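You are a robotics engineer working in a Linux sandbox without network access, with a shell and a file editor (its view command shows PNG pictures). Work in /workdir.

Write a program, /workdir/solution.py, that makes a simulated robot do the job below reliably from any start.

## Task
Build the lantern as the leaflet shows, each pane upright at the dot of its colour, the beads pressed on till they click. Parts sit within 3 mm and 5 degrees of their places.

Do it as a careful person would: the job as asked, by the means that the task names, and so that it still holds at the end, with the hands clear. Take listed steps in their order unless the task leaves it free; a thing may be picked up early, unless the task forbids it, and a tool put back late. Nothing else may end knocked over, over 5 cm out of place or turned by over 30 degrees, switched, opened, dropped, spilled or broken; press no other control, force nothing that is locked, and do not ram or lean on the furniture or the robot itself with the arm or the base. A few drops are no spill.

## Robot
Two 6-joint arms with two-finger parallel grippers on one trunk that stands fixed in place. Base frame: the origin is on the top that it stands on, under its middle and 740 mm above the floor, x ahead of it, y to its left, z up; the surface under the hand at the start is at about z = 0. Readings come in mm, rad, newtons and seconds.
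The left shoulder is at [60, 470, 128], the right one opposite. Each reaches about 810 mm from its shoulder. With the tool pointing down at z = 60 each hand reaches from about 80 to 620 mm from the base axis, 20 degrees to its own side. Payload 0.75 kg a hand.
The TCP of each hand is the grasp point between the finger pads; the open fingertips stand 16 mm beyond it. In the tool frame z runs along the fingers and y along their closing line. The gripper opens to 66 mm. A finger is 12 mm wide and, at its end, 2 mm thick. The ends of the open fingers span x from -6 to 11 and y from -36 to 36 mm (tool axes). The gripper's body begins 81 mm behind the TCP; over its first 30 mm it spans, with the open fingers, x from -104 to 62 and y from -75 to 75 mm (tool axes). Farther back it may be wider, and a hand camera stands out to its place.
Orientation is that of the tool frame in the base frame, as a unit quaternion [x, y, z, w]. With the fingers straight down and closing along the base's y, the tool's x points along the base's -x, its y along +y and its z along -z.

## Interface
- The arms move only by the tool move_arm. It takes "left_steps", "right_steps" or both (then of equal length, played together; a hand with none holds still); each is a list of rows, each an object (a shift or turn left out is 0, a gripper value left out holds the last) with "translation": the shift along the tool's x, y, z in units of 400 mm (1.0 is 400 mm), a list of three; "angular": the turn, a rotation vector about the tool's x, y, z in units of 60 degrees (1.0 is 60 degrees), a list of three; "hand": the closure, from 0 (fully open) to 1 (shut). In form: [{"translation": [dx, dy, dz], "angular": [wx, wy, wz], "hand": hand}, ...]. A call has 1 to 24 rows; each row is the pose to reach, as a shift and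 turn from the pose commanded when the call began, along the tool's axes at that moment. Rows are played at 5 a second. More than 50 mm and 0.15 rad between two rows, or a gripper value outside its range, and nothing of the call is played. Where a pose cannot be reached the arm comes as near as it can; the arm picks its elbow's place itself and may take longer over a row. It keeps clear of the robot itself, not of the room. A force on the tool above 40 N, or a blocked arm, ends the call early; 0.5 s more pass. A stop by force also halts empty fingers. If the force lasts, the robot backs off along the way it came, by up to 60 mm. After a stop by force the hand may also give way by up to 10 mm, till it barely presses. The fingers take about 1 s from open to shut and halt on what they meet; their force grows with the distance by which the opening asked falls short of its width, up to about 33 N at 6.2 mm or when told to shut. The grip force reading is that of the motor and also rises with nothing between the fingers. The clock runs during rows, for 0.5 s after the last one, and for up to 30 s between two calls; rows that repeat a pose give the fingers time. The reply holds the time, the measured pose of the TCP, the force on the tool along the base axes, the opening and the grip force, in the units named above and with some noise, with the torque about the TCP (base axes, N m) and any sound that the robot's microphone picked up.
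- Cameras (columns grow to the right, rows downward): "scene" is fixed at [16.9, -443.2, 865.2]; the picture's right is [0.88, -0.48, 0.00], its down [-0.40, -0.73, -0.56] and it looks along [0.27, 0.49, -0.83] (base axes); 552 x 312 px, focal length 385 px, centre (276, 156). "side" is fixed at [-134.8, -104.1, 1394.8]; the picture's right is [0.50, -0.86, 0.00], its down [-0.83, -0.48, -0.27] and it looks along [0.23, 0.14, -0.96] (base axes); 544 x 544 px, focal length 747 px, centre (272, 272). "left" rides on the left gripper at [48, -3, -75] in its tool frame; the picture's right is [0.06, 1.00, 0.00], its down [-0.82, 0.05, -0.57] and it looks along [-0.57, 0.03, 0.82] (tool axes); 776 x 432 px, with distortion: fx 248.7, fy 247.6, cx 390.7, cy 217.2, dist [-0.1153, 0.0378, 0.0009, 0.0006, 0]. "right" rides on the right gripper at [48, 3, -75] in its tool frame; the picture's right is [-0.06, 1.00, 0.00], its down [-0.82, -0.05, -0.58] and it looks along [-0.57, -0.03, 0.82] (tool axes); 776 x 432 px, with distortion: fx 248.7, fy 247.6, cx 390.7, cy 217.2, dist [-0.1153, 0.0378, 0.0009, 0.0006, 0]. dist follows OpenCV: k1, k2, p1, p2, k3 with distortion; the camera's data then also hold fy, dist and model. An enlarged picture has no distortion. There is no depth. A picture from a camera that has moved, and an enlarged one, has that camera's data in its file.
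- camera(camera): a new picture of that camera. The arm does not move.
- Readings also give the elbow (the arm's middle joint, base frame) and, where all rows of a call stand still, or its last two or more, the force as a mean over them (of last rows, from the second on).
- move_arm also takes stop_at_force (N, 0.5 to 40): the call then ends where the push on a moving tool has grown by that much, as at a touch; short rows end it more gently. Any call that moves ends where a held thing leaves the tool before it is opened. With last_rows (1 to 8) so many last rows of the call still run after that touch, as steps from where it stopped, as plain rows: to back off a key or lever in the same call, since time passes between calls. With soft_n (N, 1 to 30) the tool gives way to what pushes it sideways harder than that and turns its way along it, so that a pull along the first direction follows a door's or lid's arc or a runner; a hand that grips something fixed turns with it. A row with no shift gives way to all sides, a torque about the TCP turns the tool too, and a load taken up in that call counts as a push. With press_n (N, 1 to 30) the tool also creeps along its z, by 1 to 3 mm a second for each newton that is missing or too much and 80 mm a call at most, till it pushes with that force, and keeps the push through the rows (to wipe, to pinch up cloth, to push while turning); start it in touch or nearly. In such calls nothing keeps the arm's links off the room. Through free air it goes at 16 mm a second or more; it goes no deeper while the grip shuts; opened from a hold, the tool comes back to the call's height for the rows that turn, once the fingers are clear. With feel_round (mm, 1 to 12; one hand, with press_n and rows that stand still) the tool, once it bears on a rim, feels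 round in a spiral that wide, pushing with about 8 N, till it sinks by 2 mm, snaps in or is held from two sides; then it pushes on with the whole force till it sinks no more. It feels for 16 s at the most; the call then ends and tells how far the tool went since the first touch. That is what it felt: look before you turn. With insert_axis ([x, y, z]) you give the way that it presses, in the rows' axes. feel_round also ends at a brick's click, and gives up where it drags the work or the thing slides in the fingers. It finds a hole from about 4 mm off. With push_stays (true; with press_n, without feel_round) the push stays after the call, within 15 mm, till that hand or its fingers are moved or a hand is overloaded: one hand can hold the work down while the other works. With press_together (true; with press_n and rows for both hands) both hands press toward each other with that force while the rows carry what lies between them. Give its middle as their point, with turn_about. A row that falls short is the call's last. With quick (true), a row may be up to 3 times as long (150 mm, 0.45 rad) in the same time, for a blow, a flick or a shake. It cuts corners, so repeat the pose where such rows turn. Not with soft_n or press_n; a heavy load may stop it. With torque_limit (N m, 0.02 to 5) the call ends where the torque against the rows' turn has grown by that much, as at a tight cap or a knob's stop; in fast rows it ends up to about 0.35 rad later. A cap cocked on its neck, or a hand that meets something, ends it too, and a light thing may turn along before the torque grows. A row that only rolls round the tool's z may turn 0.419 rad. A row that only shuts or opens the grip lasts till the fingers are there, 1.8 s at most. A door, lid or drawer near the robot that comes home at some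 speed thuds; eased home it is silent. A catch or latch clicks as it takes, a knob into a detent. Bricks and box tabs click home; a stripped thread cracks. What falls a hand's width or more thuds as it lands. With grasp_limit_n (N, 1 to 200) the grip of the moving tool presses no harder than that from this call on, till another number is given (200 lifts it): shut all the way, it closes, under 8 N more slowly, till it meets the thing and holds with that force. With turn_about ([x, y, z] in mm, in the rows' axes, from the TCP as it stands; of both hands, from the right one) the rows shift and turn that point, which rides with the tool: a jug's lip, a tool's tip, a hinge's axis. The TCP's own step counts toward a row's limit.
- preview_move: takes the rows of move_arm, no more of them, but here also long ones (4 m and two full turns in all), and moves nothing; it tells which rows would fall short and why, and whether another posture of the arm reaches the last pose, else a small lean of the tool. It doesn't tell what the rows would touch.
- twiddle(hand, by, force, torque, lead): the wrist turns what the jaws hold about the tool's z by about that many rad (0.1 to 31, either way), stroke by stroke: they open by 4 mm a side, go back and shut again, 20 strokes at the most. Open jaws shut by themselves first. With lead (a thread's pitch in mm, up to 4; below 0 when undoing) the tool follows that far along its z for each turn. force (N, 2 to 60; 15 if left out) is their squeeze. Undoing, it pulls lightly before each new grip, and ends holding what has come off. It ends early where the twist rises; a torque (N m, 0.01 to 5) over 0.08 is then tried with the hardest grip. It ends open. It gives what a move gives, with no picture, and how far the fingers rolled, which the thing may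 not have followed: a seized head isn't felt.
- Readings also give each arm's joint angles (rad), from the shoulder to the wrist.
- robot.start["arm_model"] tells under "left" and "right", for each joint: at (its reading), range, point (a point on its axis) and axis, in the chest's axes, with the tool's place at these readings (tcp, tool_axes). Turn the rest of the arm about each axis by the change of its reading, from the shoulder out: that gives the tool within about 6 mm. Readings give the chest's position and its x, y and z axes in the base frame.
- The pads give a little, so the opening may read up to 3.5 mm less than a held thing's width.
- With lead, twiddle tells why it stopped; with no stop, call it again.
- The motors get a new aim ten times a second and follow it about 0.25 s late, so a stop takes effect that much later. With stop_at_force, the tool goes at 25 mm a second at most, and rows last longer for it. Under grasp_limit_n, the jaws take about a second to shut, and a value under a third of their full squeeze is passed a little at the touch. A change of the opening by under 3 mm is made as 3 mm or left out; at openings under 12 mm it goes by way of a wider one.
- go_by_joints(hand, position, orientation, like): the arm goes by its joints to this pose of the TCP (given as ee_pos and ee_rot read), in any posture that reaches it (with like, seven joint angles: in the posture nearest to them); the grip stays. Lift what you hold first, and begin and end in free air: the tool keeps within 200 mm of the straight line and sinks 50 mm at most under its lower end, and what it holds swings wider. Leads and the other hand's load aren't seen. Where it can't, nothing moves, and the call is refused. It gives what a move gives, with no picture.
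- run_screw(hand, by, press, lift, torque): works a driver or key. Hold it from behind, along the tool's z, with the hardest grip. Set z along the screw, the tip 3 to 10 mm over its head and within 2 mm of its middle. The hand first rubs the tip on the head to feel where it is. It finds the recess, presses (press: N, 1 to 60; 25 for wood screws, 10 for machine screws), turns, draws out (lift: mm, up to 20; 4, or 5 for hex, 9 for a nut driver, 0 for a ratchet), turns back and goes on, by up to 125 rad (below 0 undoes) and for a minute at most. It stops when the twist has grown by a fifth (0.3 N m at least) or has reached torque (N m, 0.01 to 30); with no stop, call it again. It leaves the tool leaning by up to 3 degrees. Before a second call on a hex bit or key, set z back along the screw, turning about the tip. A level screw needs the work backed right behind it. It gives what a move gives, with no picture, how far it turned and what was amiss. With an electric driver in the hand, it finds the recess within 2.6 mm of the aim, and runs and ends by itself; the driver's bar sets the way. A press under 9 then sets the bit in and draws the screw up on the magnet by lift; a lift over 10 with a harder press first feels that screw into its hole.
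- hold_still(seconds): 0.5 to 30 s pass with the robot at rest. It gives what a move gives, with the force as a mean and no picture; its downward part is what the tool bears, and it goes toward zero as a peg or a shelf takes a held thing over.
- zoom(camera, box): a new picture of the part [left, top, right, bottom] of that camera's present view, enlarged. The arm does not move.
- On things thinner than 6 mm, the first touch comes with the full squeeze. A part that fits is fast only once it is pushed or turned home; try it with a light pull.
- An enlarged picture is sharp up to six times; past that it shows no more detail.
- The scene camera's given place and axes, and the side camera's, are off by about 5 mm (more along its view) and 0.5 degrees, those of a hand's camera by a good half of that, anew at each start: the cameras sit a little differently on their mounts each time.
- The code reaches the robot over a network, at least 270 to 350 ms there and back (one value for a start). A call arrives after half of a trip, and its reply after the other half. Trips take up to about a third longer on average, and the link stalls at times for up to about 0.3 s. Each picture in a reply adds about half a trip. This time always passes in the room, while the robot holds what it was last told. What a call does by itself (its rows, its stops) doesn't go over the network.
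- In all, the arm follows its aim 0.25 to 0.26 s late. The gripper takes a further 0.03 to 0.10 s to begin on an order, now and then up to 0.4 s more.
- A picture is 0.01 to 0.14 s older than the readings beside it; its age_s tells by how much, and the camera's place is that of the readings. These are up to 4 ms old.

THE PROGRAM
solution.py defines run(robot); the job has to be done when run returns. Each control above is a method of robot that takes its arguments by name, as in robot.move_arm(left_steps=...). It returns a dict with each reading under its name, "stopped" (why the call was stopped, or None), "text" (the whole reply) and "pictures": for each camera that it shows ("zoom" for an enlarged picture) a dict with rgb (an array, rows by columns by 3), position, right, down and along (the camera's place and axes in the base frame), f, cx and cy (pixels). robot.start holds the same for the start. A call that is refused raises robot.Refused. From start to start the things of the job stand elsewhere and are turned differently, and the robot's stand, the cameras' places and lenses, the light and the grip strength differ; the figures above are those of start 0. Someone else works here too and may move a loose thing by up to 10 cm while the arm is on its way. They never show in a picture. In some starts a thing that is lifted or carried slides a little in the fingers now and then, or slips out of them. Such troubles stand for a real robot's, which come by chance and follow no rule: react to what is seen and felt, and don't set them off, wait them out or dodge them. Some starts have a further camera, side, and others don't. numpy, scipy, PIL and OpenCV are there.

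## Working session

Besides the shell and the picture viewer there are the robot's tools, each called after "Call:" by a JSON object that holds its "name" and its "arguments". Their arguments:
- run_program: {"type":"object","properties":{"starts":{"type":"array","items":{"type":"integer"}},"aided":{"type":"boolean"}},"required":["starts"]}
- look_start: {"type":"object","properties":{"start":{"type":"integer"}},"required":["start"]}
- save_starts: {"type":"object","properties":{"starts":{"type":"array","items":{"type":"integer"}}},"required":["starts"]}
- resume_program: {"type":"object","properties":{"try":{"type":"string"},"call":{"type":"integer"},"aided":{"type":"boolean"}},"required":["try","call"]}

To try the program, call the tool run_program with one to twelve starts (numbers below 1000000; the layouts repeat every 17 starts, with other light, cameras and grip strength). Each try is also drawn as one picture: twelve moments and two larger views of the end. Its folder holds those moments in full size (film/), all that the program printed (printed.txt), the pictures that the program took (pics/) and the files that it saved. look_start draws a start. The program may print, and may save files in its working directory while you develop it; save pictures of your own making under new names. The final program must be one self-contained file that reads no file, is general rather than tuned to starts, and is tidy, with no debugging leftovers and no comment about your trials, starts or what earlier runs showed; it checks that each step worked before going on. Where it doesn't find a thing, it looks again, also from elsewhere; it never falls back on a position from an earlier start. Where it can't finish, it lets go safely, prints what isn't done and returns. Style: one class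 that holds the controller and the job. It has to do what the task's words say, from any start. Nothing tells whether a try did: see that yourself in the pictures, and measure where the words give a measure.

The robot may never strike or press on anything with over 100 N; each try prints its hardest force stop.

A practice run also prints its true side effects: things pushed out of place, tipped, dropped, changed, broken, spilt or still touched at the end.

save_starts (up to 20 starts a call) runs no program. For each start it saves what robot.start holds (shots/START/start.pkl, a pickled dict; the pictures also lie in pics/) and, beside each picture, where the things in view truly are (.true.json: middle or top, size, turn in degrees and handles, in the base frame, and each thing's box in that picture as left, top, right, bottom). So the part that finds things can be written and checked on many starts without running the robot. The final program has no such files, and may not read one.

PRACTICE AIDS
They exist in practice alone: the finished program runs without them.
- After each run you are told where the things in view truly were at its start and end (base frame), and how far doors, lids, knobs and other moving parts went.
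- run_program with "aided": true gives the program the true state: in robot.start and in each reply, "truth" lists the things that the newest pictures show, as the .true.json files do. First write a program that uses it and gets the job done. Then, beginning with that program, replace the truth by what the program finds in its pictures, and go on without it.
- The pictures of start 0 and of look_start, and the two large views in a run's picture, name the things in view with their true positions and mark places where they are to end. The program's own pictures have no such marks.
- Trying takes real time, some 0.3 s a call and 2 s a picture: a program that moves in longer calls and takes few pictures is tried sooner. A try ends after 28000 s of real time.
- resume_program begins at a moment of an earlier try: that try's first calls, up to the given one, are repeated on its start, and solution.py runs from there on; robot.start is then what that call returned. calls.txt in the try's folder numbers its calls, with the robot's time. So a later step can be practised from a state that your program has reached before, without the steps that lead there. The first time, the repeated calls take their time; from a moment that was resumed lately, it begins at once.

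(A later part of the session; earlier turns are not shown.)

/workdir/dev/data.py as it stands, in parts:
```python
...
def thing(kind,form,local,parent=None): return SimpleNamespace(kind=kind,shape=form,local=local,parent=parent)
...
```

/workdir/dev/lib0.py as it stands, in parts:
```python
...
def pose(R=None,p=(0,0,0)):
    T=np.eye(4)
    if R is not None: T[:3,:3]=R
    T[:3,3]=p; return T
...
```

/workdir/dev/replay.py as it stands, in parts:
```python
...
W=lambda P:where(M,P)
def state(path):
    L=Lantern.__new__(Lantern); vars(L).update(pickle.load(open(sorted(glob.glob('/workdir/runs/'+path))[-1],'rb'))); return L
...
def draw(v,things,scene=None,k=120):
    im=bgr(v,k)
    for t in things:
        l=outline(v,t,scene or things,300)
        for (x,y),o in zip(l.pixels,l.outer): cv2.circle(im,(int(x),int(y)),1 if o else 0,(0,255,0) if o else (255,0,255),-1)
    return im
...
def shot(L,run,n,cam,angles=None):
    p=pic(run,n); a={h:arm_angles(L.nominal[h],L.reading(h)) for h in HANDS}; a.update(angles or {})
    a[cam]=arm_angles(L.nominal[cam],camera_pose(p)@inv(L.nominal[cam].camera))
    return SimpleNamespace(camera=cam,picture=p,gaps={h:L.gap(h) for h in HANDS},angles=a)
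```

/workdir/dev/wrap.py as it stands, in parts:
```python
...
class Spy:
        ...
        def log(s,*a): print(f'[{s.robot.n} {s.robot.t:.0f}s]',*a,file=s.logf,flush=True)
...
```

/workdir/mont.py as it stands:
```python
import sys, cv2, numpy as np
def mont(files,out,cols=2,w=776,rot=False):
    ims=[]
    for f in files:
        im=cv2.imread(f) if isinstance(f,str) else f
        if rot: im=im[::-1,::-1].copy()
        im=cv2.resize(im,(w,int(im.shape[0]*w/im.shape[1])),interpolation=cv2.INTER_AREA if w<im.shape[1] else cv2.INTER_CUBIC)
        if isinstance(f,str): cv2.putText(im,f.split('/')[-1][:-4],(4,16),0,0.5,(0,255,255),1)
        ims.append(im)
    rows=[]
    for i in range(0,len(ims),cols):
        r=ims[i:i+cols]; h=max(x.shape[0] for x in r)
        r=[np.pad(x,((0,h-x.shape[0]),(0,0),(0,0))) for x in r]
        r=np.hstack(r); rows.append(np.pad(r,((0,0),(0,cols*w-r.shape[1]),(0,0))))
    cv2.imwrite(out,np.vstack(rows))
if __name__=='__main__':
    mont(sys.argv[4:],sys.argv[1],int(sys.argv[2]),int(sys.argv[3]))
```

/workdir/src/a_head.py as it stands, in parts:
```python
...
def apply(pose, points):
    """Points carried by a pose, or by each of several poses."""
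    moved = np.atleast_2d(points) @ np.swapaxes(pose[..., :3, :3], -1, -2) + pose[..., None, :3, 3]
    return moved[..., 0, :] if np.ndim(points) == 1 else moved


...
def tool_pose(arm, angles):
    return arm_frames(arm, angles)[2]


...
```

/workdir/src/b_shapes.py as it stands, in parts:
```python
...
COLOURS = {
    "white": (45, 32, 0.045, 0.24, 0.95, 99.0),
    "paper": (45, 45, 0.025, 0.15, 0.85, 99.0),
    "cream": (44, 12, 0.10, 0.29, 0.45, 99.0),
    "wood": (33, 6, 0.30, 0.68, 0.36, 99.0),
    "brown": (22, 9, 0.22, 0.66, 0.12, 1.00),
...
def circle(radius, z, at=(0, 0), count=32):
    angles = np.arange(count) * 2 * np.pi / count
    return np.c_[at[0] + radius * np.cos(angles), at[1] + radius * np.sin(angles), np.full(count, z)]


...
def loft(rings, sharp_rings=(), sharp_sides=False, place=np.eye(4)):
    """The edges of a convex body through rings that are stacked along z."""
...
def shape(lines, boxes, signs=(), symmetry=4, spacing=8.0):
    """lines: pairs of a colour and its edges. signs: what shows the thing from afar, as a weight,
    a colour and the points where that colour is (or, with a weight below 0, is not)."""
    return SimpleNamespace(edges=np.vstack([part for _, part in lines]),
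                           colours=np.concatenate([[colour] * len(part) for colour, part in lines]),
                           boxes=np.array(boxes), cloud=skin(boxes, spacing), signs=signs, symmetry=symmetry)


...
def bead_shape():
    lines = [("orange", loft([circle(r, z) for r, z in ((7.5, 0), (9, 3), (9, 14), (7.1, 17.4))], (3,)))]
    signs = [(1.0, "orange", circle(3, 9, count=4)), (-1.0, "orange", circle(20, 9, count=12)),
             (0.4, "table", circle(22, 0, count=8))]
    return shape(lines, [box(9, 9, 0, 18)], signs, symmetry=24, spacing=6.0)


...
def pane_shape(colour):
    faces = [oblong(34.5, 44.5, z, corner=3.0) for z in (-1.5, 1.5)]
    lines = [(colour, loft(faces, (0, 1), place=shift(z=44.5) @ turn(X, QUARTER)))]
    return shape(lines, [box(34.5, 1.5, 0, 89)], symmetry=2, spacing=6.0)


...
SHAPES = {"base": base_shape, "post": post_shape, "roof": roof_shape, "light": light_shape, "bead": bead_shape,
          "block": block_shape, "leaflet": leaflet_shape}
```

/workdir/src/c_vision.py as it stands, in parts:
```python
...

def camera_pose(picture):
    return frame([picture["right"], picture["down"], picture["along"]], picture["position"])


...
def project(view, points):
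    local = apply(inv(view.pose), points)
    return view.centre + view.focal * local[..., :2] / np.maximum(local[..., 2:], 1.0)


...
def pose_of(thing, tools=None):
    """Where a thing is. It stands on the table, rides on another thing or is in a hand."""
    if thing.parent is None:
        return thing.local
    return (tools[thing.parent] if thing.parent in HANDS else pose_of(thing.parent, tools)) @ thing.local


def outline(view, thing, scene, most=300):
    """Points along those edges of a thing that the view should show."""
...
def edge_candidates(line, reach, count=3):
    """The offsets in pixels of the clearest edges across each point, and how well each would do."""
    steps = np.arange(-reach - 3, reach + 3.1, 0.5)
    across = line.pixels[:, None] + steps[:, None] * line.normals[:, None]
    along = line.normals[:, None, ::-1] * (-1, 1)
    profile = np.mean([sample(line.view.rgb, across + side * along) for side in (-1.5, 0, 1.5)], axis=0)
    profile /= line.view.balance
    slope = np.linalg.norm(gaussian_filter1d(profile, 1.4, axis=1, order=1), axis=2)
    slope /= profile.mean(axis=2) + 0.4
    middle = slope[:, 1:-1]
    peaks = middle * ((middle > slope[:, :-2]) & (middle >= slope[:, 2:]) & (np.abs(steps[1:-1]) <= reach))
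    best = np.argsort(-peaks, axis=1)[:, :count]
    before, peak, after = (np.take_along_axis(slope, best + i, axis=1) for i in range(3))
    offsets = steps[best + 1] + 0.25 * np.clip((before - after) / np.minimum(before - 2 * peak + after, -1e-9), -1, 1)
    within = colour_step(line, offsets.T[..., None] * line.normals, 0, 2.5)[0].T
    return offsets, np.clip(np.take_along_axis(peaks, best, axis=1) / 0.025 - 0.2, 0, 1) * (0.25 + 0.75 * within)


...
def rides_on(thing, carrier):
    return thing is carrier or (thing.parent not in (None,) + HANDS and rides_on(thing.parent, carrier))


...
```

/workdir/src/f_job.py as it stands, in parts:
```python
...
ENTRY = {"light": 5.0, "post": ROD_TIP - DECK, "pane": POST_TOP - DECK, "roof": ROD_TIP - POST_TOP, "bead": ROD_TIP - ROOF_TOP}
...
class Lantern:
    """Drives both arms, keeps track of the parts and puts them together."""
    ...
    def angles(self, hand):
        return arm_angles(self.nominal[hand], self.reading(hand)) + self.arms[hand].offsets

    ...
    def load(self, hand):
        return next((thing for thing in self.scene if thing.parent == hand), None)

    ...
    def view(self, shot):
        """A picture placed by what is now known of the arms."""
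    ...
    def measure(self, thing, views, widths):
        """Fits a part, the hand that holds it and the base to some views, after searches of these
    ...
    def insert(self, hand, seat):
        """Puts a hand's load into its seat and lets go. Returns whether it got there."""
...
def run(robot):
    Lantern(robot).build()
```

View /workdir/m1.png

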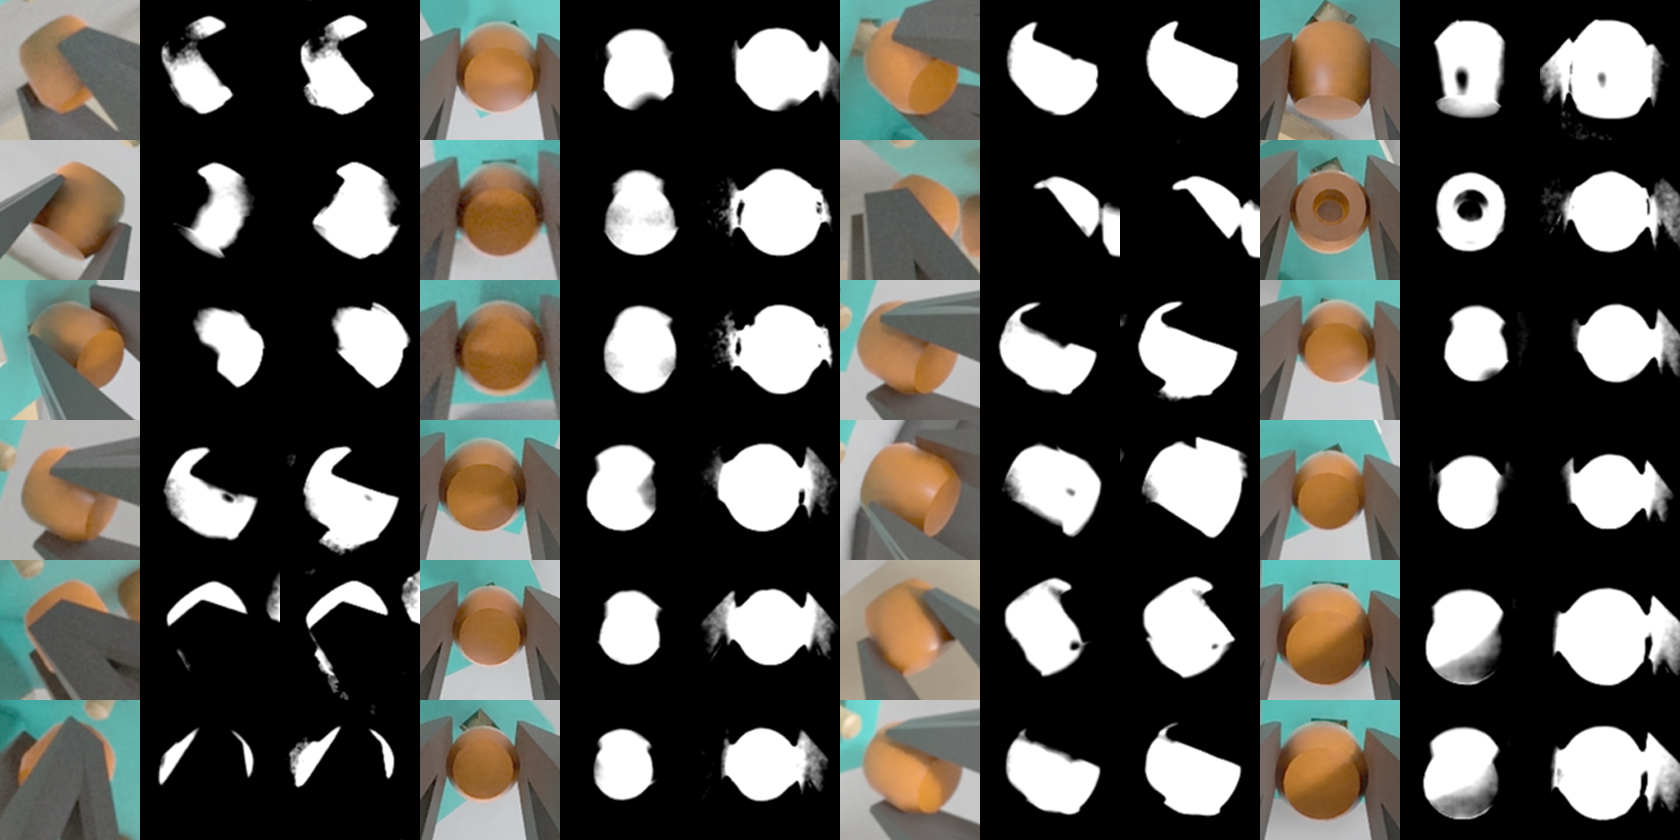

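```bash
cd /workdir && cat > dev/evalfit.py <<'EOF'
"""Replays the measurements of recorded insertions. After entry the offset from the seat should be about 0."""
import sys; sys.path.insert(0,'/workdir/dev')
from replay import *
import re,copy
import c_vision as V
def spy(name):
    f=getattr(M,name)
    def g(*a,**k): r=f(*a,**k); setattr(M,'last_'+name,r); return r
    setattr(M,name,g)
spy('refine')
def upgrade(L):
    for a in L.arms.values():
        if not hasattr(a,'usual'): a.usual=a.offsets
    for t in L.scene: t.shape=pane_shape(t.colour) if t.kind=='pane' else SHAPES[t.kind]()
def episodes(run):
    out=[];cur=None;prev=None;last=None
    for l in open(f'/workdir/runs/{run}/log.txt'):
        m=re.match(r'\[(\d+) ',l)
        if not m: continue
        n=int(m[1])
        if 'CHECKPOINT lined' in l: cur=[n,[],prev]; out.append(cur); sunk=None
        elif 'CHECKPOINT took' in l or 'CHECKPOINT handed' in l: prev=n
        elif cur and '] measure' in l: cur[1].append((n,sunk)); sunk=None
        elif cur and ' sink ' in l: sunk=l.split('sink')[1].strip()
        elif '] insert' in l or 'RAISE' in l: cur=None; prev=None
    return out
def zooms(run): return [int(l.split()[0]) for l in open(f'/workdir/runs/{run}/calls.txt') if l.strip().endswith('zoom')]
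def views_at(L,run,hand,calls):
    own=shot(L,run,calls[-1],hand); ws=[shot(L,run,c,OTHER[hand],{hand:own.angles[hand]}) for c in calls[:-1]]; own.angles[OTHER[hand]]=ws[-1].angles[OTHER[hand]]
    return own,[L.view(s) for s in ws+[own]]
def go(run,kinds,verbose=False,show=(),widths=(0.5,)):
    res=[]
    for n,ms,prev in episodes(run):
        L=state(f'{run}/ck_{n:04d}_lined*'); upgrade(L); hand,seat=L.lined; thing=L.load(hand)
        if thing.kind not in kinds or not prev: continue
        thing.local=state(f'{run}/ck_{prev:04d}_[th]*').load(hand).local
        z=[c for c in zooms(run) if c<=n][-3:]
        for c,sunk in [(None,None)]+ms:
            own,views=views_at(L,run,hand,[c-1,c] if c else z)
            off=lambda:inv(L.base.local@seat)@tool_pose(L.arms[hand],own.angles[hand]+L.arms[hand].offsets)@thing.local
            o0=off(); b0=L.base.local.copy(); l0=thing.local.copy()
            ok=L.measure(thing,views,widths if c else (1,0.4)); sh=M.last_refine
            built=np.array([sh[id(t)] for t in L.scene if rides_on(t,L.base)])
            o=off(); inside=bool(sunk) and o[2,3]<ENTRY[thing.kind]-min(3.5,0.45*ENTRY[thing.kind])
            res.append(dict(run=run,c=c or n,kind=thing.kind,ok=ok,inside=inside,off=o[:3,3],share=sh[id(thing)][0],built=built[:,0]@built[:,1]/built[:,1].sum(),jump=np.linalg.norm((o-o0)[:2,3]) if c else np.nan,y=thing.local[1,3],hand=hand))
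            if verbose: print(run[4:],c or n,thing.kind,'IN ' if sunk else '   ' if c else 'UP ',ok,o0[:3,3].round(1),'->',W(o),f'{sh[id(thing)][0]:.2f} {res[-1]["built"]:.2f} base {np.linalg.norm((L.base.local-b0)[:3,3]):.1f} part {thing.local[:3,3].round(1)}',flush=True)
            if (c or n) in show:
                for i,v in enumerate(views): cv2.imwrite(f'/tmp/s_{c or n}_{i}.jpg',draw(v,[t for t in L.scene if rides_on(t,L.base) or t is thing],L.scene))
    return res
def summary(tag,res):
    i=np.array([np.linalg.norm(r['off'][:2]) for r in res if r['inside']]); s=np.array([r['share'] for r in res]); j=np.array([r['jump'] for r in res])
    print(tag,f'n {len(res)} fails {sum(not r["ok"] for r in res)} share med {np.median(s):.2f} p10 {np.percentile(s,10):.2f} | inside n {len(i)} med {np.median(i):.2f} p80 {np.percentile(i,80):.2f} max {i.max():.1f} | jump med {np.nanmedian(j):.2f} p90 {np.nanpercentile(j,90):.2f}',flush=True)
if __name__=='__main__':
    go(sys.argv[1],sys.argv[2].split(','),True,eval(sys.argv[3]) if len(sys.argv)>3 else ())
EOF
python3 - <<'EOF'
p='/workdir/src/c_vision.py'; s=open(p).read()
s=s.replace("slope /= profile.mean(axis=2) + 0.4","slope /= profile.mean(axis=2) + DARK").replace("def camera_pose","DARK = 0.4\n\ndef camera_pose",1)
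open(p,'w').write(s)
EOF
cat > /tmp/t3.py <<'EOF'
import sys; sys.path.insert(0,'/workdir/dev')
from evalfit import *
runs=['026_start%d'%i for i in (1,5,7,13,16)]
for tag,col,dark in eval(sys.argv[1]):
    COLOURS['orange']=col; V.DARK=dark
    summary(f'{col} {dark}',sum((go(r,['bead']) for r in runs),[]))
EOF
(python3 /tmp/t3.py "[(0,(19,9,.56,9,.45,99),.4),(0,(19,10,.56,9,.2,99),.4),(0,(19,10,.5,9,.15,99),.4)]" & python3 /tmp/t3.py "[(0,(19,9,.56,9,.45,99),.15),(0,(19,10,.56,9,.2,99),.15),(0,(19,10,.5,9,.15,99),.15)]"; wait)
```

```text
(19, 9, 0.56, 9, 0.45, 99) 0.4 n 79 fails 12 share med 0.43 p10 0.21 | inside n 14 med 0.55 p80 1.27 max 2.2 | jump med 0.26 p90 0.86
(19, 9, 0.56, 9, 0.45, 99) 0.15 n 79 fails 10 share med 0.42 p10 0.22 | inside n 14 med 0.70 p80 1.28 max 2.2 | jump med 0.35 p90 0.92
(19, 10, 0.56, 9, 0.2, 99) 0.4 n 79 fails 7 share med 0.50 p10 0.27 | inside n 14 med 0.62 p80 1.46 max 4.1 | jump med 0.27 p90 1.35
(19, 10, 0.56, 9, 0.2, 99) 0.15 n 79 fails 8 share med 0.51 p10 0.25 | inside n 14 med 0.72 p80 1.47 max 3.9 | jump med 0.33 p90 1.28
(19, 10, 0.5, 9, 0.15, 99) 0.4 n 79 fails 3 share med 0.57 p10 0.31 | inside n 14 med 0.59 p80 1.33 max 3.6 | jump med 0.39 p90 0.97
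(19, 10, 0.5, 9, 0.15, 99) 0.15 n 79 fails 5 share med 0.55 p10 0.30 | inside n 14 med 0.58 p80 1.41 max 2.0 | jump med 0.37 p90 0.97
```

```bash
cd /workdir && cat > /tmp/t4.py <<'EOF'
import sys; sys.path.insert(0,'/workdir/dev')
from evalfit import *
COLOURS['orange']=(19,10,.5,9,.15,99); V.DARK=.25
tiles=[]
orig=Lantern.measure
def m(s,thing,views,widths):
    r=orig(s,thing,views,widths)
    if len(views)==3:
        row=[]
        for v in views:
            x,y=project(v,apply(pose_of(thing,v.tools),(0,0,9))).astype(int); R=int(14*v.focal/np.linalg.norm(pose_of(thing,v.tools)[:3,3]-v.pose[:3,3])); k=260/(2*R)
            g=np.clip((v.rgb/v.balance)**.5*190,0,255).astype(np.uint8)[...,::-1].copy()
            im=cv2.warpAffine(g,np.array([[k,0,-(x-R)*k+.5*k-.5],[0,k,-(y-R)*k+.5*k-.5]]),(260,260),flags=cv2.INTER_CUBIC)
            l=outline(v,thing,s.scene)
            for p,o in zip(l.pixels,l.outer): cv2.circle(im,tuple(((p-(x-R,y-R))*k).astype(int).tolist()),1,(255,0,0) if o else (255,0,255),-1)
            cv2.putText(im,f'{R*2/28:.1f}px/mm',(3,14),0,.5,(0,0,0),1)
            row.append(im)
        tiles.append(np.hstack(row))
    return r
Lantern.measure=m
for r in (1,13): go('026_start%d'%r,['bead'])
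cv2.imwrite('m1.png',np.hstack([np.vstack(tiles[:4]),np.vstack(tiles[4:8])]))
EOF
python3 /tmp/t4.py
```

```text
(no output)
```

View /workdir/m1.png

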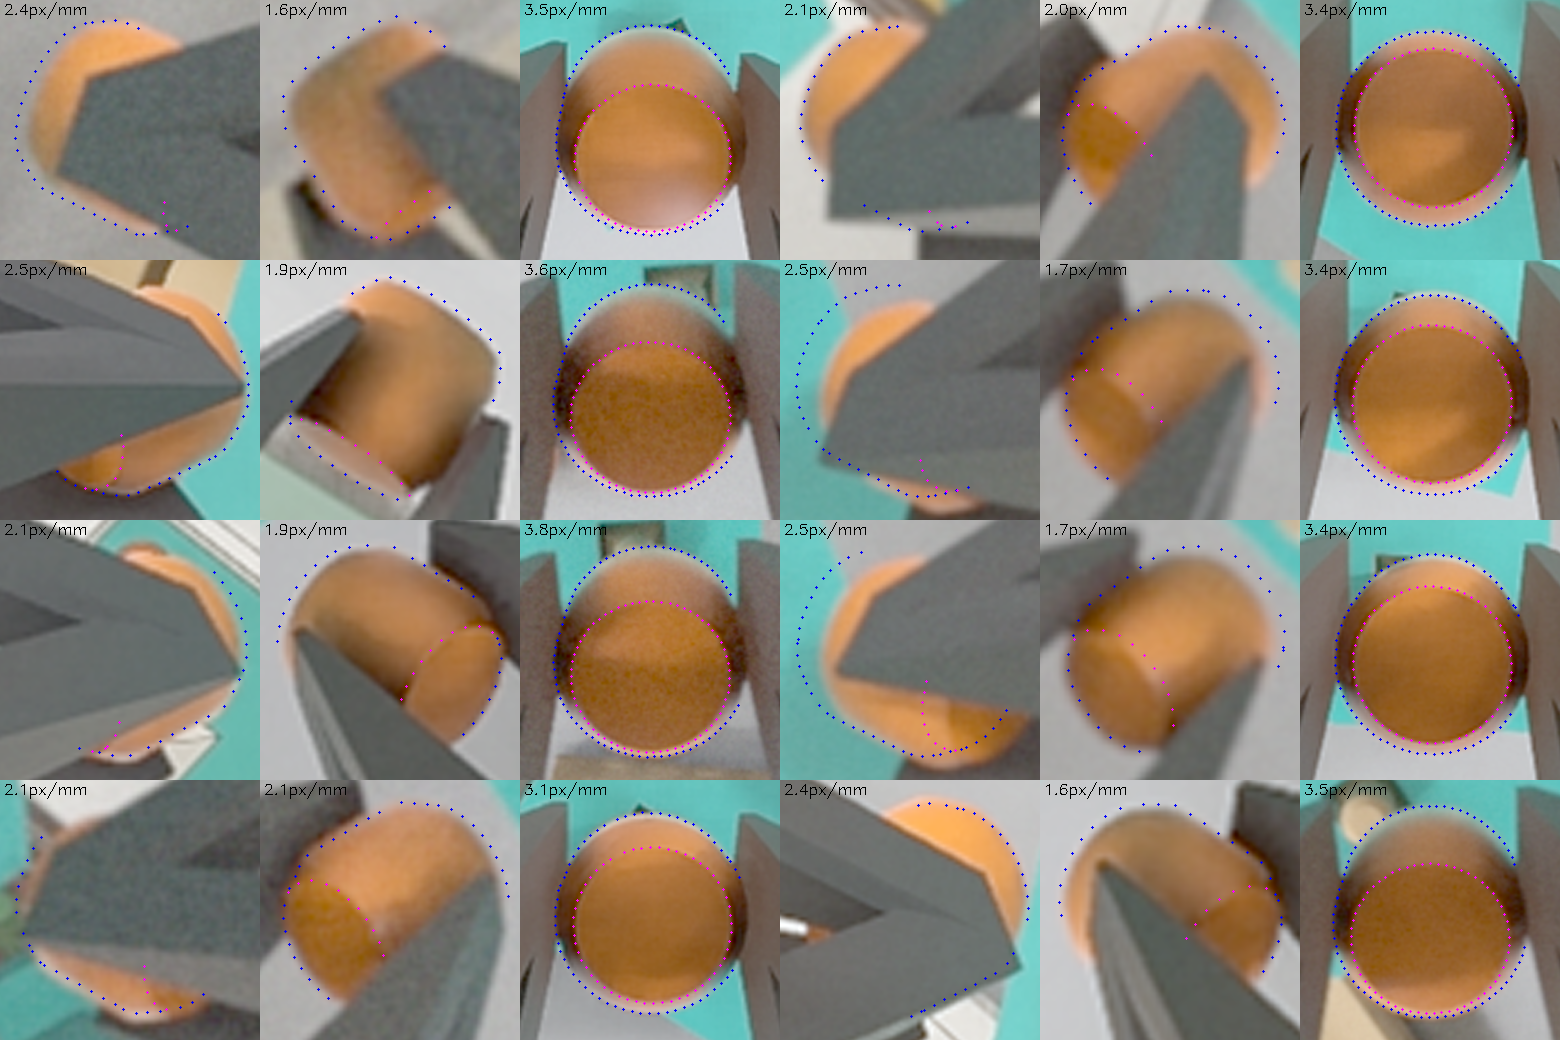

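```bash
cd /workdir && cat > /tmp/t3.py <<'EOF'
import sys; sys.path.insert(0,'/workdir/dev')
from evalfit import *
runs=['026_start%d'%i for i in (1,5,7,13,16)]
COLOURS['orange']=(19,10,.5,9,.15,99); V.DARK=.25
for prof in eval(sys.argv[1]):
    f=shape([("orange", loft([circle(r, z) for r, z in prof], (len(prof)-1,)))],[box(9,9,0,18)],(),24,6.0)
    SHAPES['bead']=lambda:f
    summary(f'{prof}',sum((go(r,['bead']) for r in runs),[]))
EOF
(python3 /tmp/t3.py "[((7.5,0),(9,3),(9,14),(7.1,17.4)),((7,0.3),(8.7,3.3),(8.7,14),(7.1,17.4)),((6.8,0.5),(8.4,3.5),(8.4,14),(7.1,17.4))]" & python3 /tmp/t3.py "[((7,0.3),(8.2,3),(8.8,7),(8.8,11),(8.2,15),(7.1,17.7)),((6.6,0.5),(8,3),(8.6,7),(8.6,11),(8.1,15),(7.1,17.7)),((7,0.3),(8.2,3),(8.8,7),(8.8,11),(8.2,15),(7.1,18))]"; wait)
```

```text
((7, 0.3), (8.2, 3), (8.8, 7), (8.8, 11), (8.2, 15), (7.1, 17.7)) n 79 fails 0 share med 0.65 p10 0.41 | inside n 14 med 0.52 p80 1.06 max 4.6 | jump med 0.32 p90 1.64
((7.5, 0), (9, 3), (9, 14), (7.1, 17.4)) n 79 fails 3 share med 0.57 p10 0.31 | inside n 14 med 0.60 p80 1.37 max 3.6 | jump med 0.38 p90 0.99
((6.6, 0.5), (8, 3), (8.6, 7), (8.6, 11), (8.1, 15), (7.1, 17.7)) n 79 fails 0 share med 0.64 p10 0.48 | inside n 14 med 0.66 p80 1.52 max 3.8 | jump med 0.35 p90 0.90
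((7, 0.3), (8.7, 3.3), (8.7, 14), (7.1, 17.4)) n 79 fails 1 share med 0.67 p10 0.44 | inside n 14 med 0.62 p80 0.88 max 5.0 | jump med 0.32 p90 1.58
((6.8, 0.5), (8.4, 3.5), (8.4, 14), (7.1, 17.4)) n 79 fails 0 share med 0.61 p10 0.45 | inside n 14 med 0.55 p80 1.50 max 3.5 | jump med 0.39 p90 1.04
((7, 0.3), (8.2, 3), (8.8, 7), (8.8, 11), (8.2, 15), (7.1, 18)) n 79 fails 0 share med 0.61 p10 0.42 | inside n 14 med 0.52 p80 1.15 max 3.6 | jump med 0.33 p90 0.83
```

```bash
cd /workdir && python3 - <<'EOF'
p='/workdir/src/b_shapes.py'; s=open(p).read()
s=s.replace('''lines = [("orange", loft([circle(r, z) for r, z in ((7.5, 0), (9, 3), (9, 14), (7.1, 17.4))], (3,)))]''','''lines = [("amber", loft([circle(r, z) for r, z in ((7, 0.3), (8.7, 3.3), (8.7, 14), (7.1, 17.6))], (3,)))]''')
s=s.replace('''    "teal":''','''    "amber": (19, 10, 0.50, 9.0, 0.15, 99.0),
    "teal":''',1)
open(p,'w').write(s)
p='/workdir/src/c_vision.py'; s=open(p).read()
s=s.replace("+ DARK","+ 0.3").replace("DARK = 0.4\n\n","")
open(p,'w').write(s)
EOF
cat > /tmp/t5.py <<'EOF'
import sys; sys.path.insert(0,'/workdir/dev')
from evalfit import *
res=sum((go('026_start%d'%i,['bead']) for i in eval(sys.argv[1])),[])
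summary('',res)
for r in res:
    if r['jump']>1.3 or (r['inside'] and np.linalg.norm(r['off'][:2])>1.3): print(r['run'],r['c'],r['inside'],r['off'].round(1),f"{r['share']:.2f} {r['built']:.2f} jump {r['jump']:.1f}")
EOF
(python3 /tmp/t5.py "(1,5,7)" & python3 /tmp/t5.py "(13,16)"; wait)
```

```text
 n 30 fails 0 share med 0.65 p10 0.54 | inside n 5 med 0.60 p80 0.76 max 0.8 | jump med 0.43 p90 1.39
026_start13 689 False [-0.7 -1.1  6.2] 0.69 0.75 jump 2.1
026_start16 849 True [-0.3  0.7  2.5] 0.75 0.69 jump 3.1
 n 49 fails 1 share med 0.67 p10 0.40 | inside n 9 med 0.84 p80 1.67 max 3.9 | jump med 0.33 p90 0.95
026_start1 708 True [ 0.6 -0.4  4.3] 0.77 0.63 jump 1.8
026_start5 672 True [ 0.2 -2.6  3.1] 0.53 0.67 jump 0.2
026_start5 773 True [ 0.6 -0.6  4. ] 0.82 0.72 jump 2.3
026_start7 839 True [ 2.8 -2.6  3.3] 0.35 0.69 jump 2.4
```

```bash
cd /workdir && python3 dev/evalfit.py 026_start7 bead "[839]" | tail -6;  python3 dev/evalfit.py 026_start5 bead "[672]" | head -8; python3 mont.py m1.png 2 776 /tmp/s_839_0.jpg /tmp/s_839_1.jpg /tmp/s_672_0.jpg /tmp/s_672_1.jpg
```

```text
start7 889 bead     True [ 0.8 -2.3 16.5] -> (0.5 -2.5 16.2|-0.1 0.4 0.3) 0.85 0.69 base 0.1 part [-6.3  0.9 20.4]
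start7 899 bead IN  True [-1.1 -1.2 19.3] -> (-1.0 -0.9 19.6|1.4 0.1 -0.1) 0.81 0.72 base 0.1 part [-6.4  0.9 20.1]
start7 909 bead IN  True [-1.3 -1.7 17.3] -> (-1.3 -1.6 17.3|3.1 -0.4 0.3) 0.67 0.70 base 0.1 part [-6.5  0.8 20.1]
start7 918 bead IN  True [-0.3 -3.5 19. ] -> (-0.2 -3.3 19.2|3.6 -0.5 0.2) 0.58 0.73 base 0.1 part [-6.5  0.8 20. ]
start7 929 bead IN  True [ 1.2 -0.4 16.5] -> (1.6 0.0 17.2|5.0 -1.2 -0.3) 0.83 0.70 base 0.1 part [-6.4  0.8 19.3]
start7 934 bead IN  True [-0.2 -0.2  2.8] -> (-0.5 -0.8 2.6|5.3 -1.1 0.1) 0.66 0.63 base 0.4 part [-6.7  0.8 19.6]
start5 644 bead UP  True [-0.7  1.7 23.6] -> (-1.5 -0.1 23.0|-1.2 0.2 -0.1) 0.66 0.74 base 0.3 part [-2.3  0.7 22.8]
start5 647 bead     True [-1.7 -1.2 19.6] -> (-1.9 -1.3 19.3|-1.4 0.2 -0.1) 0.73 0.66 base 0.2 part [-2.3  0.8 22.9]
start5 655 bead IN  True [ 0.1 -0.6 17. ] -> (0.1 -1.5 16.9|-1.0 -0.1 0.2) 0.41 0.64 base 0.1 part [-1.7  0.8 23. ]
start5 667 bead IN  True [-1.9 -1.5 16.6] -> (-2.0 -1.1 17.5|-0.6 -0.1 -0.1) 0.49 0.64 base 0.1 part [-1.9  0.9 22.2]
start5 672 bead IN  True [ 0.4 -2.8  3.7] -> (0.2 -2.6 3.1|-0.5 0.0 -0.1) 0.53 0.67 base 0.3 part [-2.6  0.9 22.5]
start5 712 bead UP  True [-1.1  0.8 24. ] -> (-1.1 -1.3 23.5|-1.1 -0.6 -0.2) 0.74 0.71 base 0.4 part [-0.9  0.9 21.4]
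start5 715 bead     True [ 0.3 -0.  18.6] -> (0.3 0.1 18.7|-0.3 -0.4 0.2) 0.79 0.67 base 0.1 part [-1.   0.9 21.5]
start5 722 bead IN  True [-0.4  0.7  1.3] -> (0.1 0.4 1.2|-0.1 -0.3 0.4) 0.66 0.68 base 0.5 part [-1.3  0.8 21.6]Traceback (most recent call last):
  File "/workdir/dev/evalfit.py", line 54, in <module>
    go(sys.argv[1],sys.argv[2].split(','),True,eval(sys.argv[3]) if len(sys.argv)>3 else ())
    ~~^^^^^^^^^^^^^^^^^^^^^^^^^^^^^^^^^^^^^^^^^^^^^^^^^^^^^^^^^^^^^^^^^^^^^^^^^^^^^^^^^^^^^^
  File "/workdir/dev/evalfit.py", line 46, in go
    if verbose: print(run[4:],c or n,thing.kind,'IN ' if sunk else '   ' if c else 'UP ',ok,o0[:3,3].round(1),'->',W(o),f'{sh[id(thing)][0]:.2f} {res[-1]["built"]:.2f} base {np.linalg.norm((L.base.local-b0)[:3,3]):.1f} part {thing.local[:3,3].round(1)}',flush=True)
                ~~~~~^^^^^^^^^^^^^^^^^^^^^^^^^^^^^^^^^^^^^^^^^^^^^^^^^^^^^^^^^^^^^^^^^^^^^^^^^^^^^^^^^^^^^^^^^^^^^^^^^^^^^^^^^^^^^^^^^^^^^^^^^^^^^^^^^^^^^^^^^^^^^^^^^^^^^^^^^^^^^^^^^^^^^^^^^^^^^^^^^^^^^^^^^^^^^^^^^^^^^^^^^^^^^^^^^^^^^^^^^^^^^^^^^^^^^^^^^^^^^^^^^^^^
BrokenPipeError: [Errno 32] Broken pipe
Exception ignored on flushing sys.stdout:
BrokenPipeError: [Errno 32] Broken pipe
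```

View /workdir/m1.png

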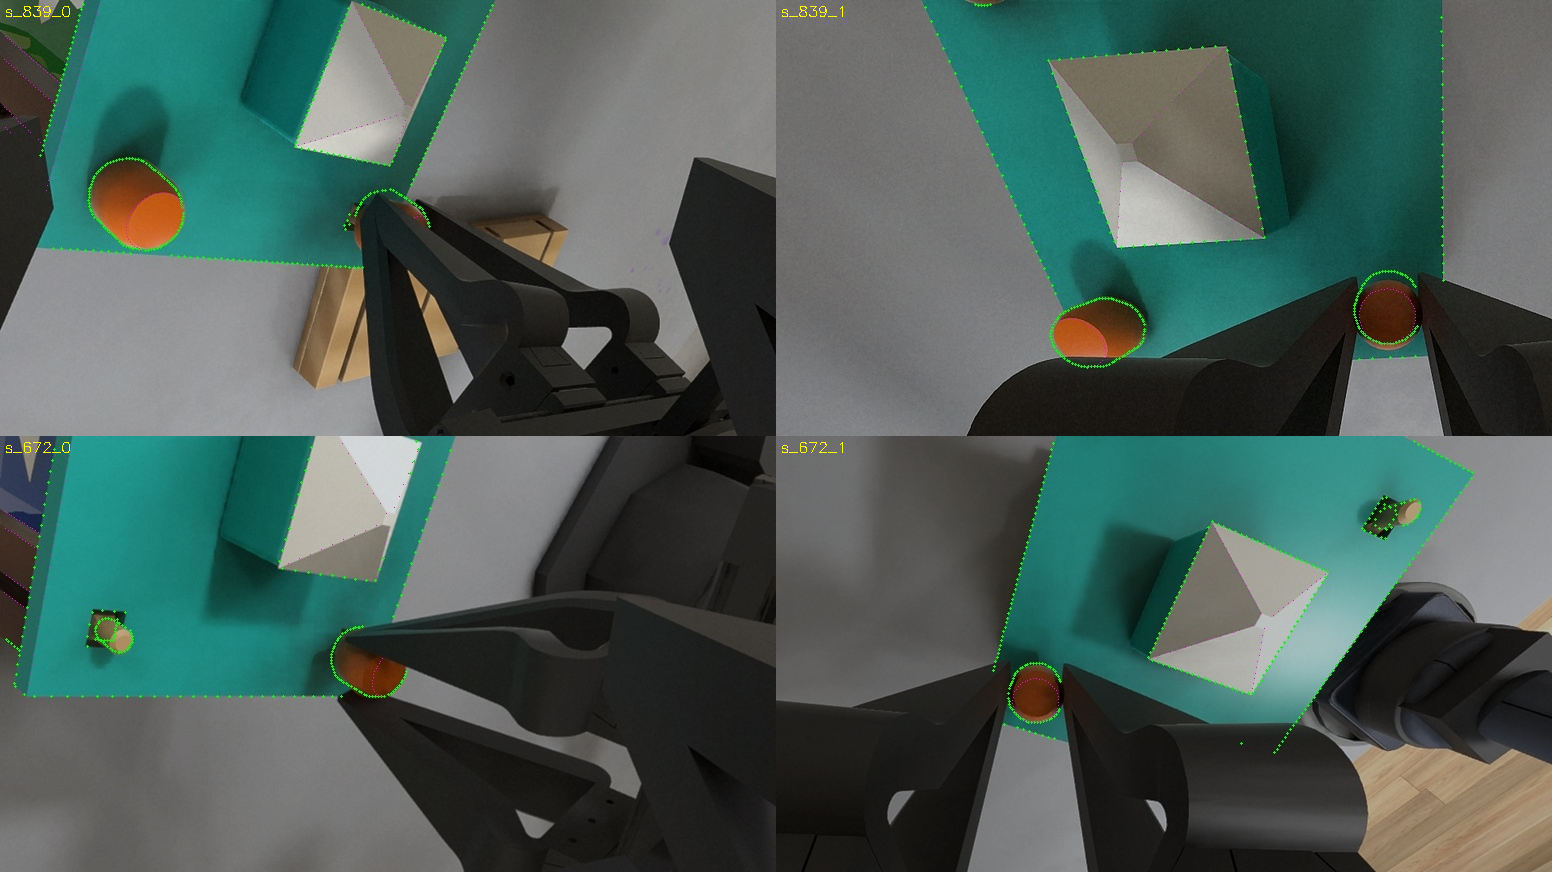

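```bash
cd /workdir && dev/lg 026_start7 . 150 | awk '$1>=884 && $1<=945' | sed -E 's/ (ro|pa|po|li|ba)[0-9]+\/[0-9]+//g; s/ \[[-0-9., ]*\]$//' | grep -v poise | head -30; python3 dev/evalfit.py 026_start7 bead "[889,929]" >/dev/null; python3 mont.py m1.png 2 776 /tmp/s_889_0.jpg /tmp/s_889_1.jpg /tmp/s_929_0.jpg /tmp/s_929_1.jpg
```

```text
886 measure True part (-0.5 2.5 0.8|0 -0.9 0.2) base (-0.6 -0.9 0|0 0 -0.1) be75/199 be72/
886 CHECKPOINT lined real 1820 cpu 80
889 measure True part (0 0 0.2|0 0 0) base (0 0.2 0|0 0 0) be64/167 be0/11 be52/86 be65/73
894 sink 0.5 0 (-1.4 -1.7 5.7|-0.4 0.1 0.1) F 4 4 9
895 sink 0.5 0 (-1.4 -1.9 5.7|-0.9 0.3 -0.1) F 7 6 10
899 measure True part (0 0 0|0 0 0) base (0 0.1 0|0 0 0) be61/165 be0/11 be50/86 be64/75
904 sink 0.5 0 (-1.0 -1.4 4.9|-0.4 0.2 0) F 6 6 9
905 sink 0.5 0 (-1.0 -1.4 4.9|-0.4 0.1 0) F -1 0 5
909 measure True part (-0.1 0 -0.1|0 0 0) base (0.1 0.1 0|0 0 0) be67/166 be0/12 be43/88 be67/71
913 sink 0.5 0 (-1.2 -2.2 5.1|-0.9 0.3 -0.1) F 3 3 8
914 sink 0.5 0 (-1.3 -2.4 4.9|-0.9 0.2 0) F 6 6 9
918 measure True part (0 0 -0.1|0 0 0) base (0.1 0 0|0 0 0) be59/164 be0/11 be33/86 be61/71
924 sink 0.5 0 (-1.7 -1.6 5.0|-0.4 0.4 0.1) F 4 3 9
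925 sink 0.5 0 (-1.7 -1.6 5.0|-0.4 0.4 0.1) F 4 3 10
929 measure True part (0 0 -0.1|0 0 0) base (0.1 0 0|0 0 0) be67/167 be0/11 be42/87 be63/73
931 sink 0.5 0 (-1.6 0.1 0.9|-0.2 0.1 -0.2) F 0 1 4
934 measure True part (0.1 0 0.1|0 0 0) base (-0.2 0 0|0 0 0) be56/176 be0/11 be40/96 be52/67
935 sink -5.5 0 (-2.2 1.0 -0.5|-0.5 0.2 -0.2) F 3 1 11
936 sink -2.5 5 (-2.0 1.2 -0.6|-0.3 0.2 -0.1) F -6 -6 6
937 sink -2.6 10 (-2.0 1.7 -2.3|-0.1 -0.2 -0.2) F -3 -3 10
938 sink -4.3 15 (-2.2 1.7 -2.5|0.1 0.3 -0.1) F -1 -3 18
939 NOTE move_arm None ['heard: snap']
939 sink -4.5 20 (-2.1 1.7 -6.5|0.3 -0.1 -0.2) F 1 -1 19
943 locate bead True gain 0.81 be96/29 (42.4 -43.5 114.5|0.7 0.3 150.2)
943 insert True
943 CHECKPOINT fit_bead real 1975 cpu 83
```

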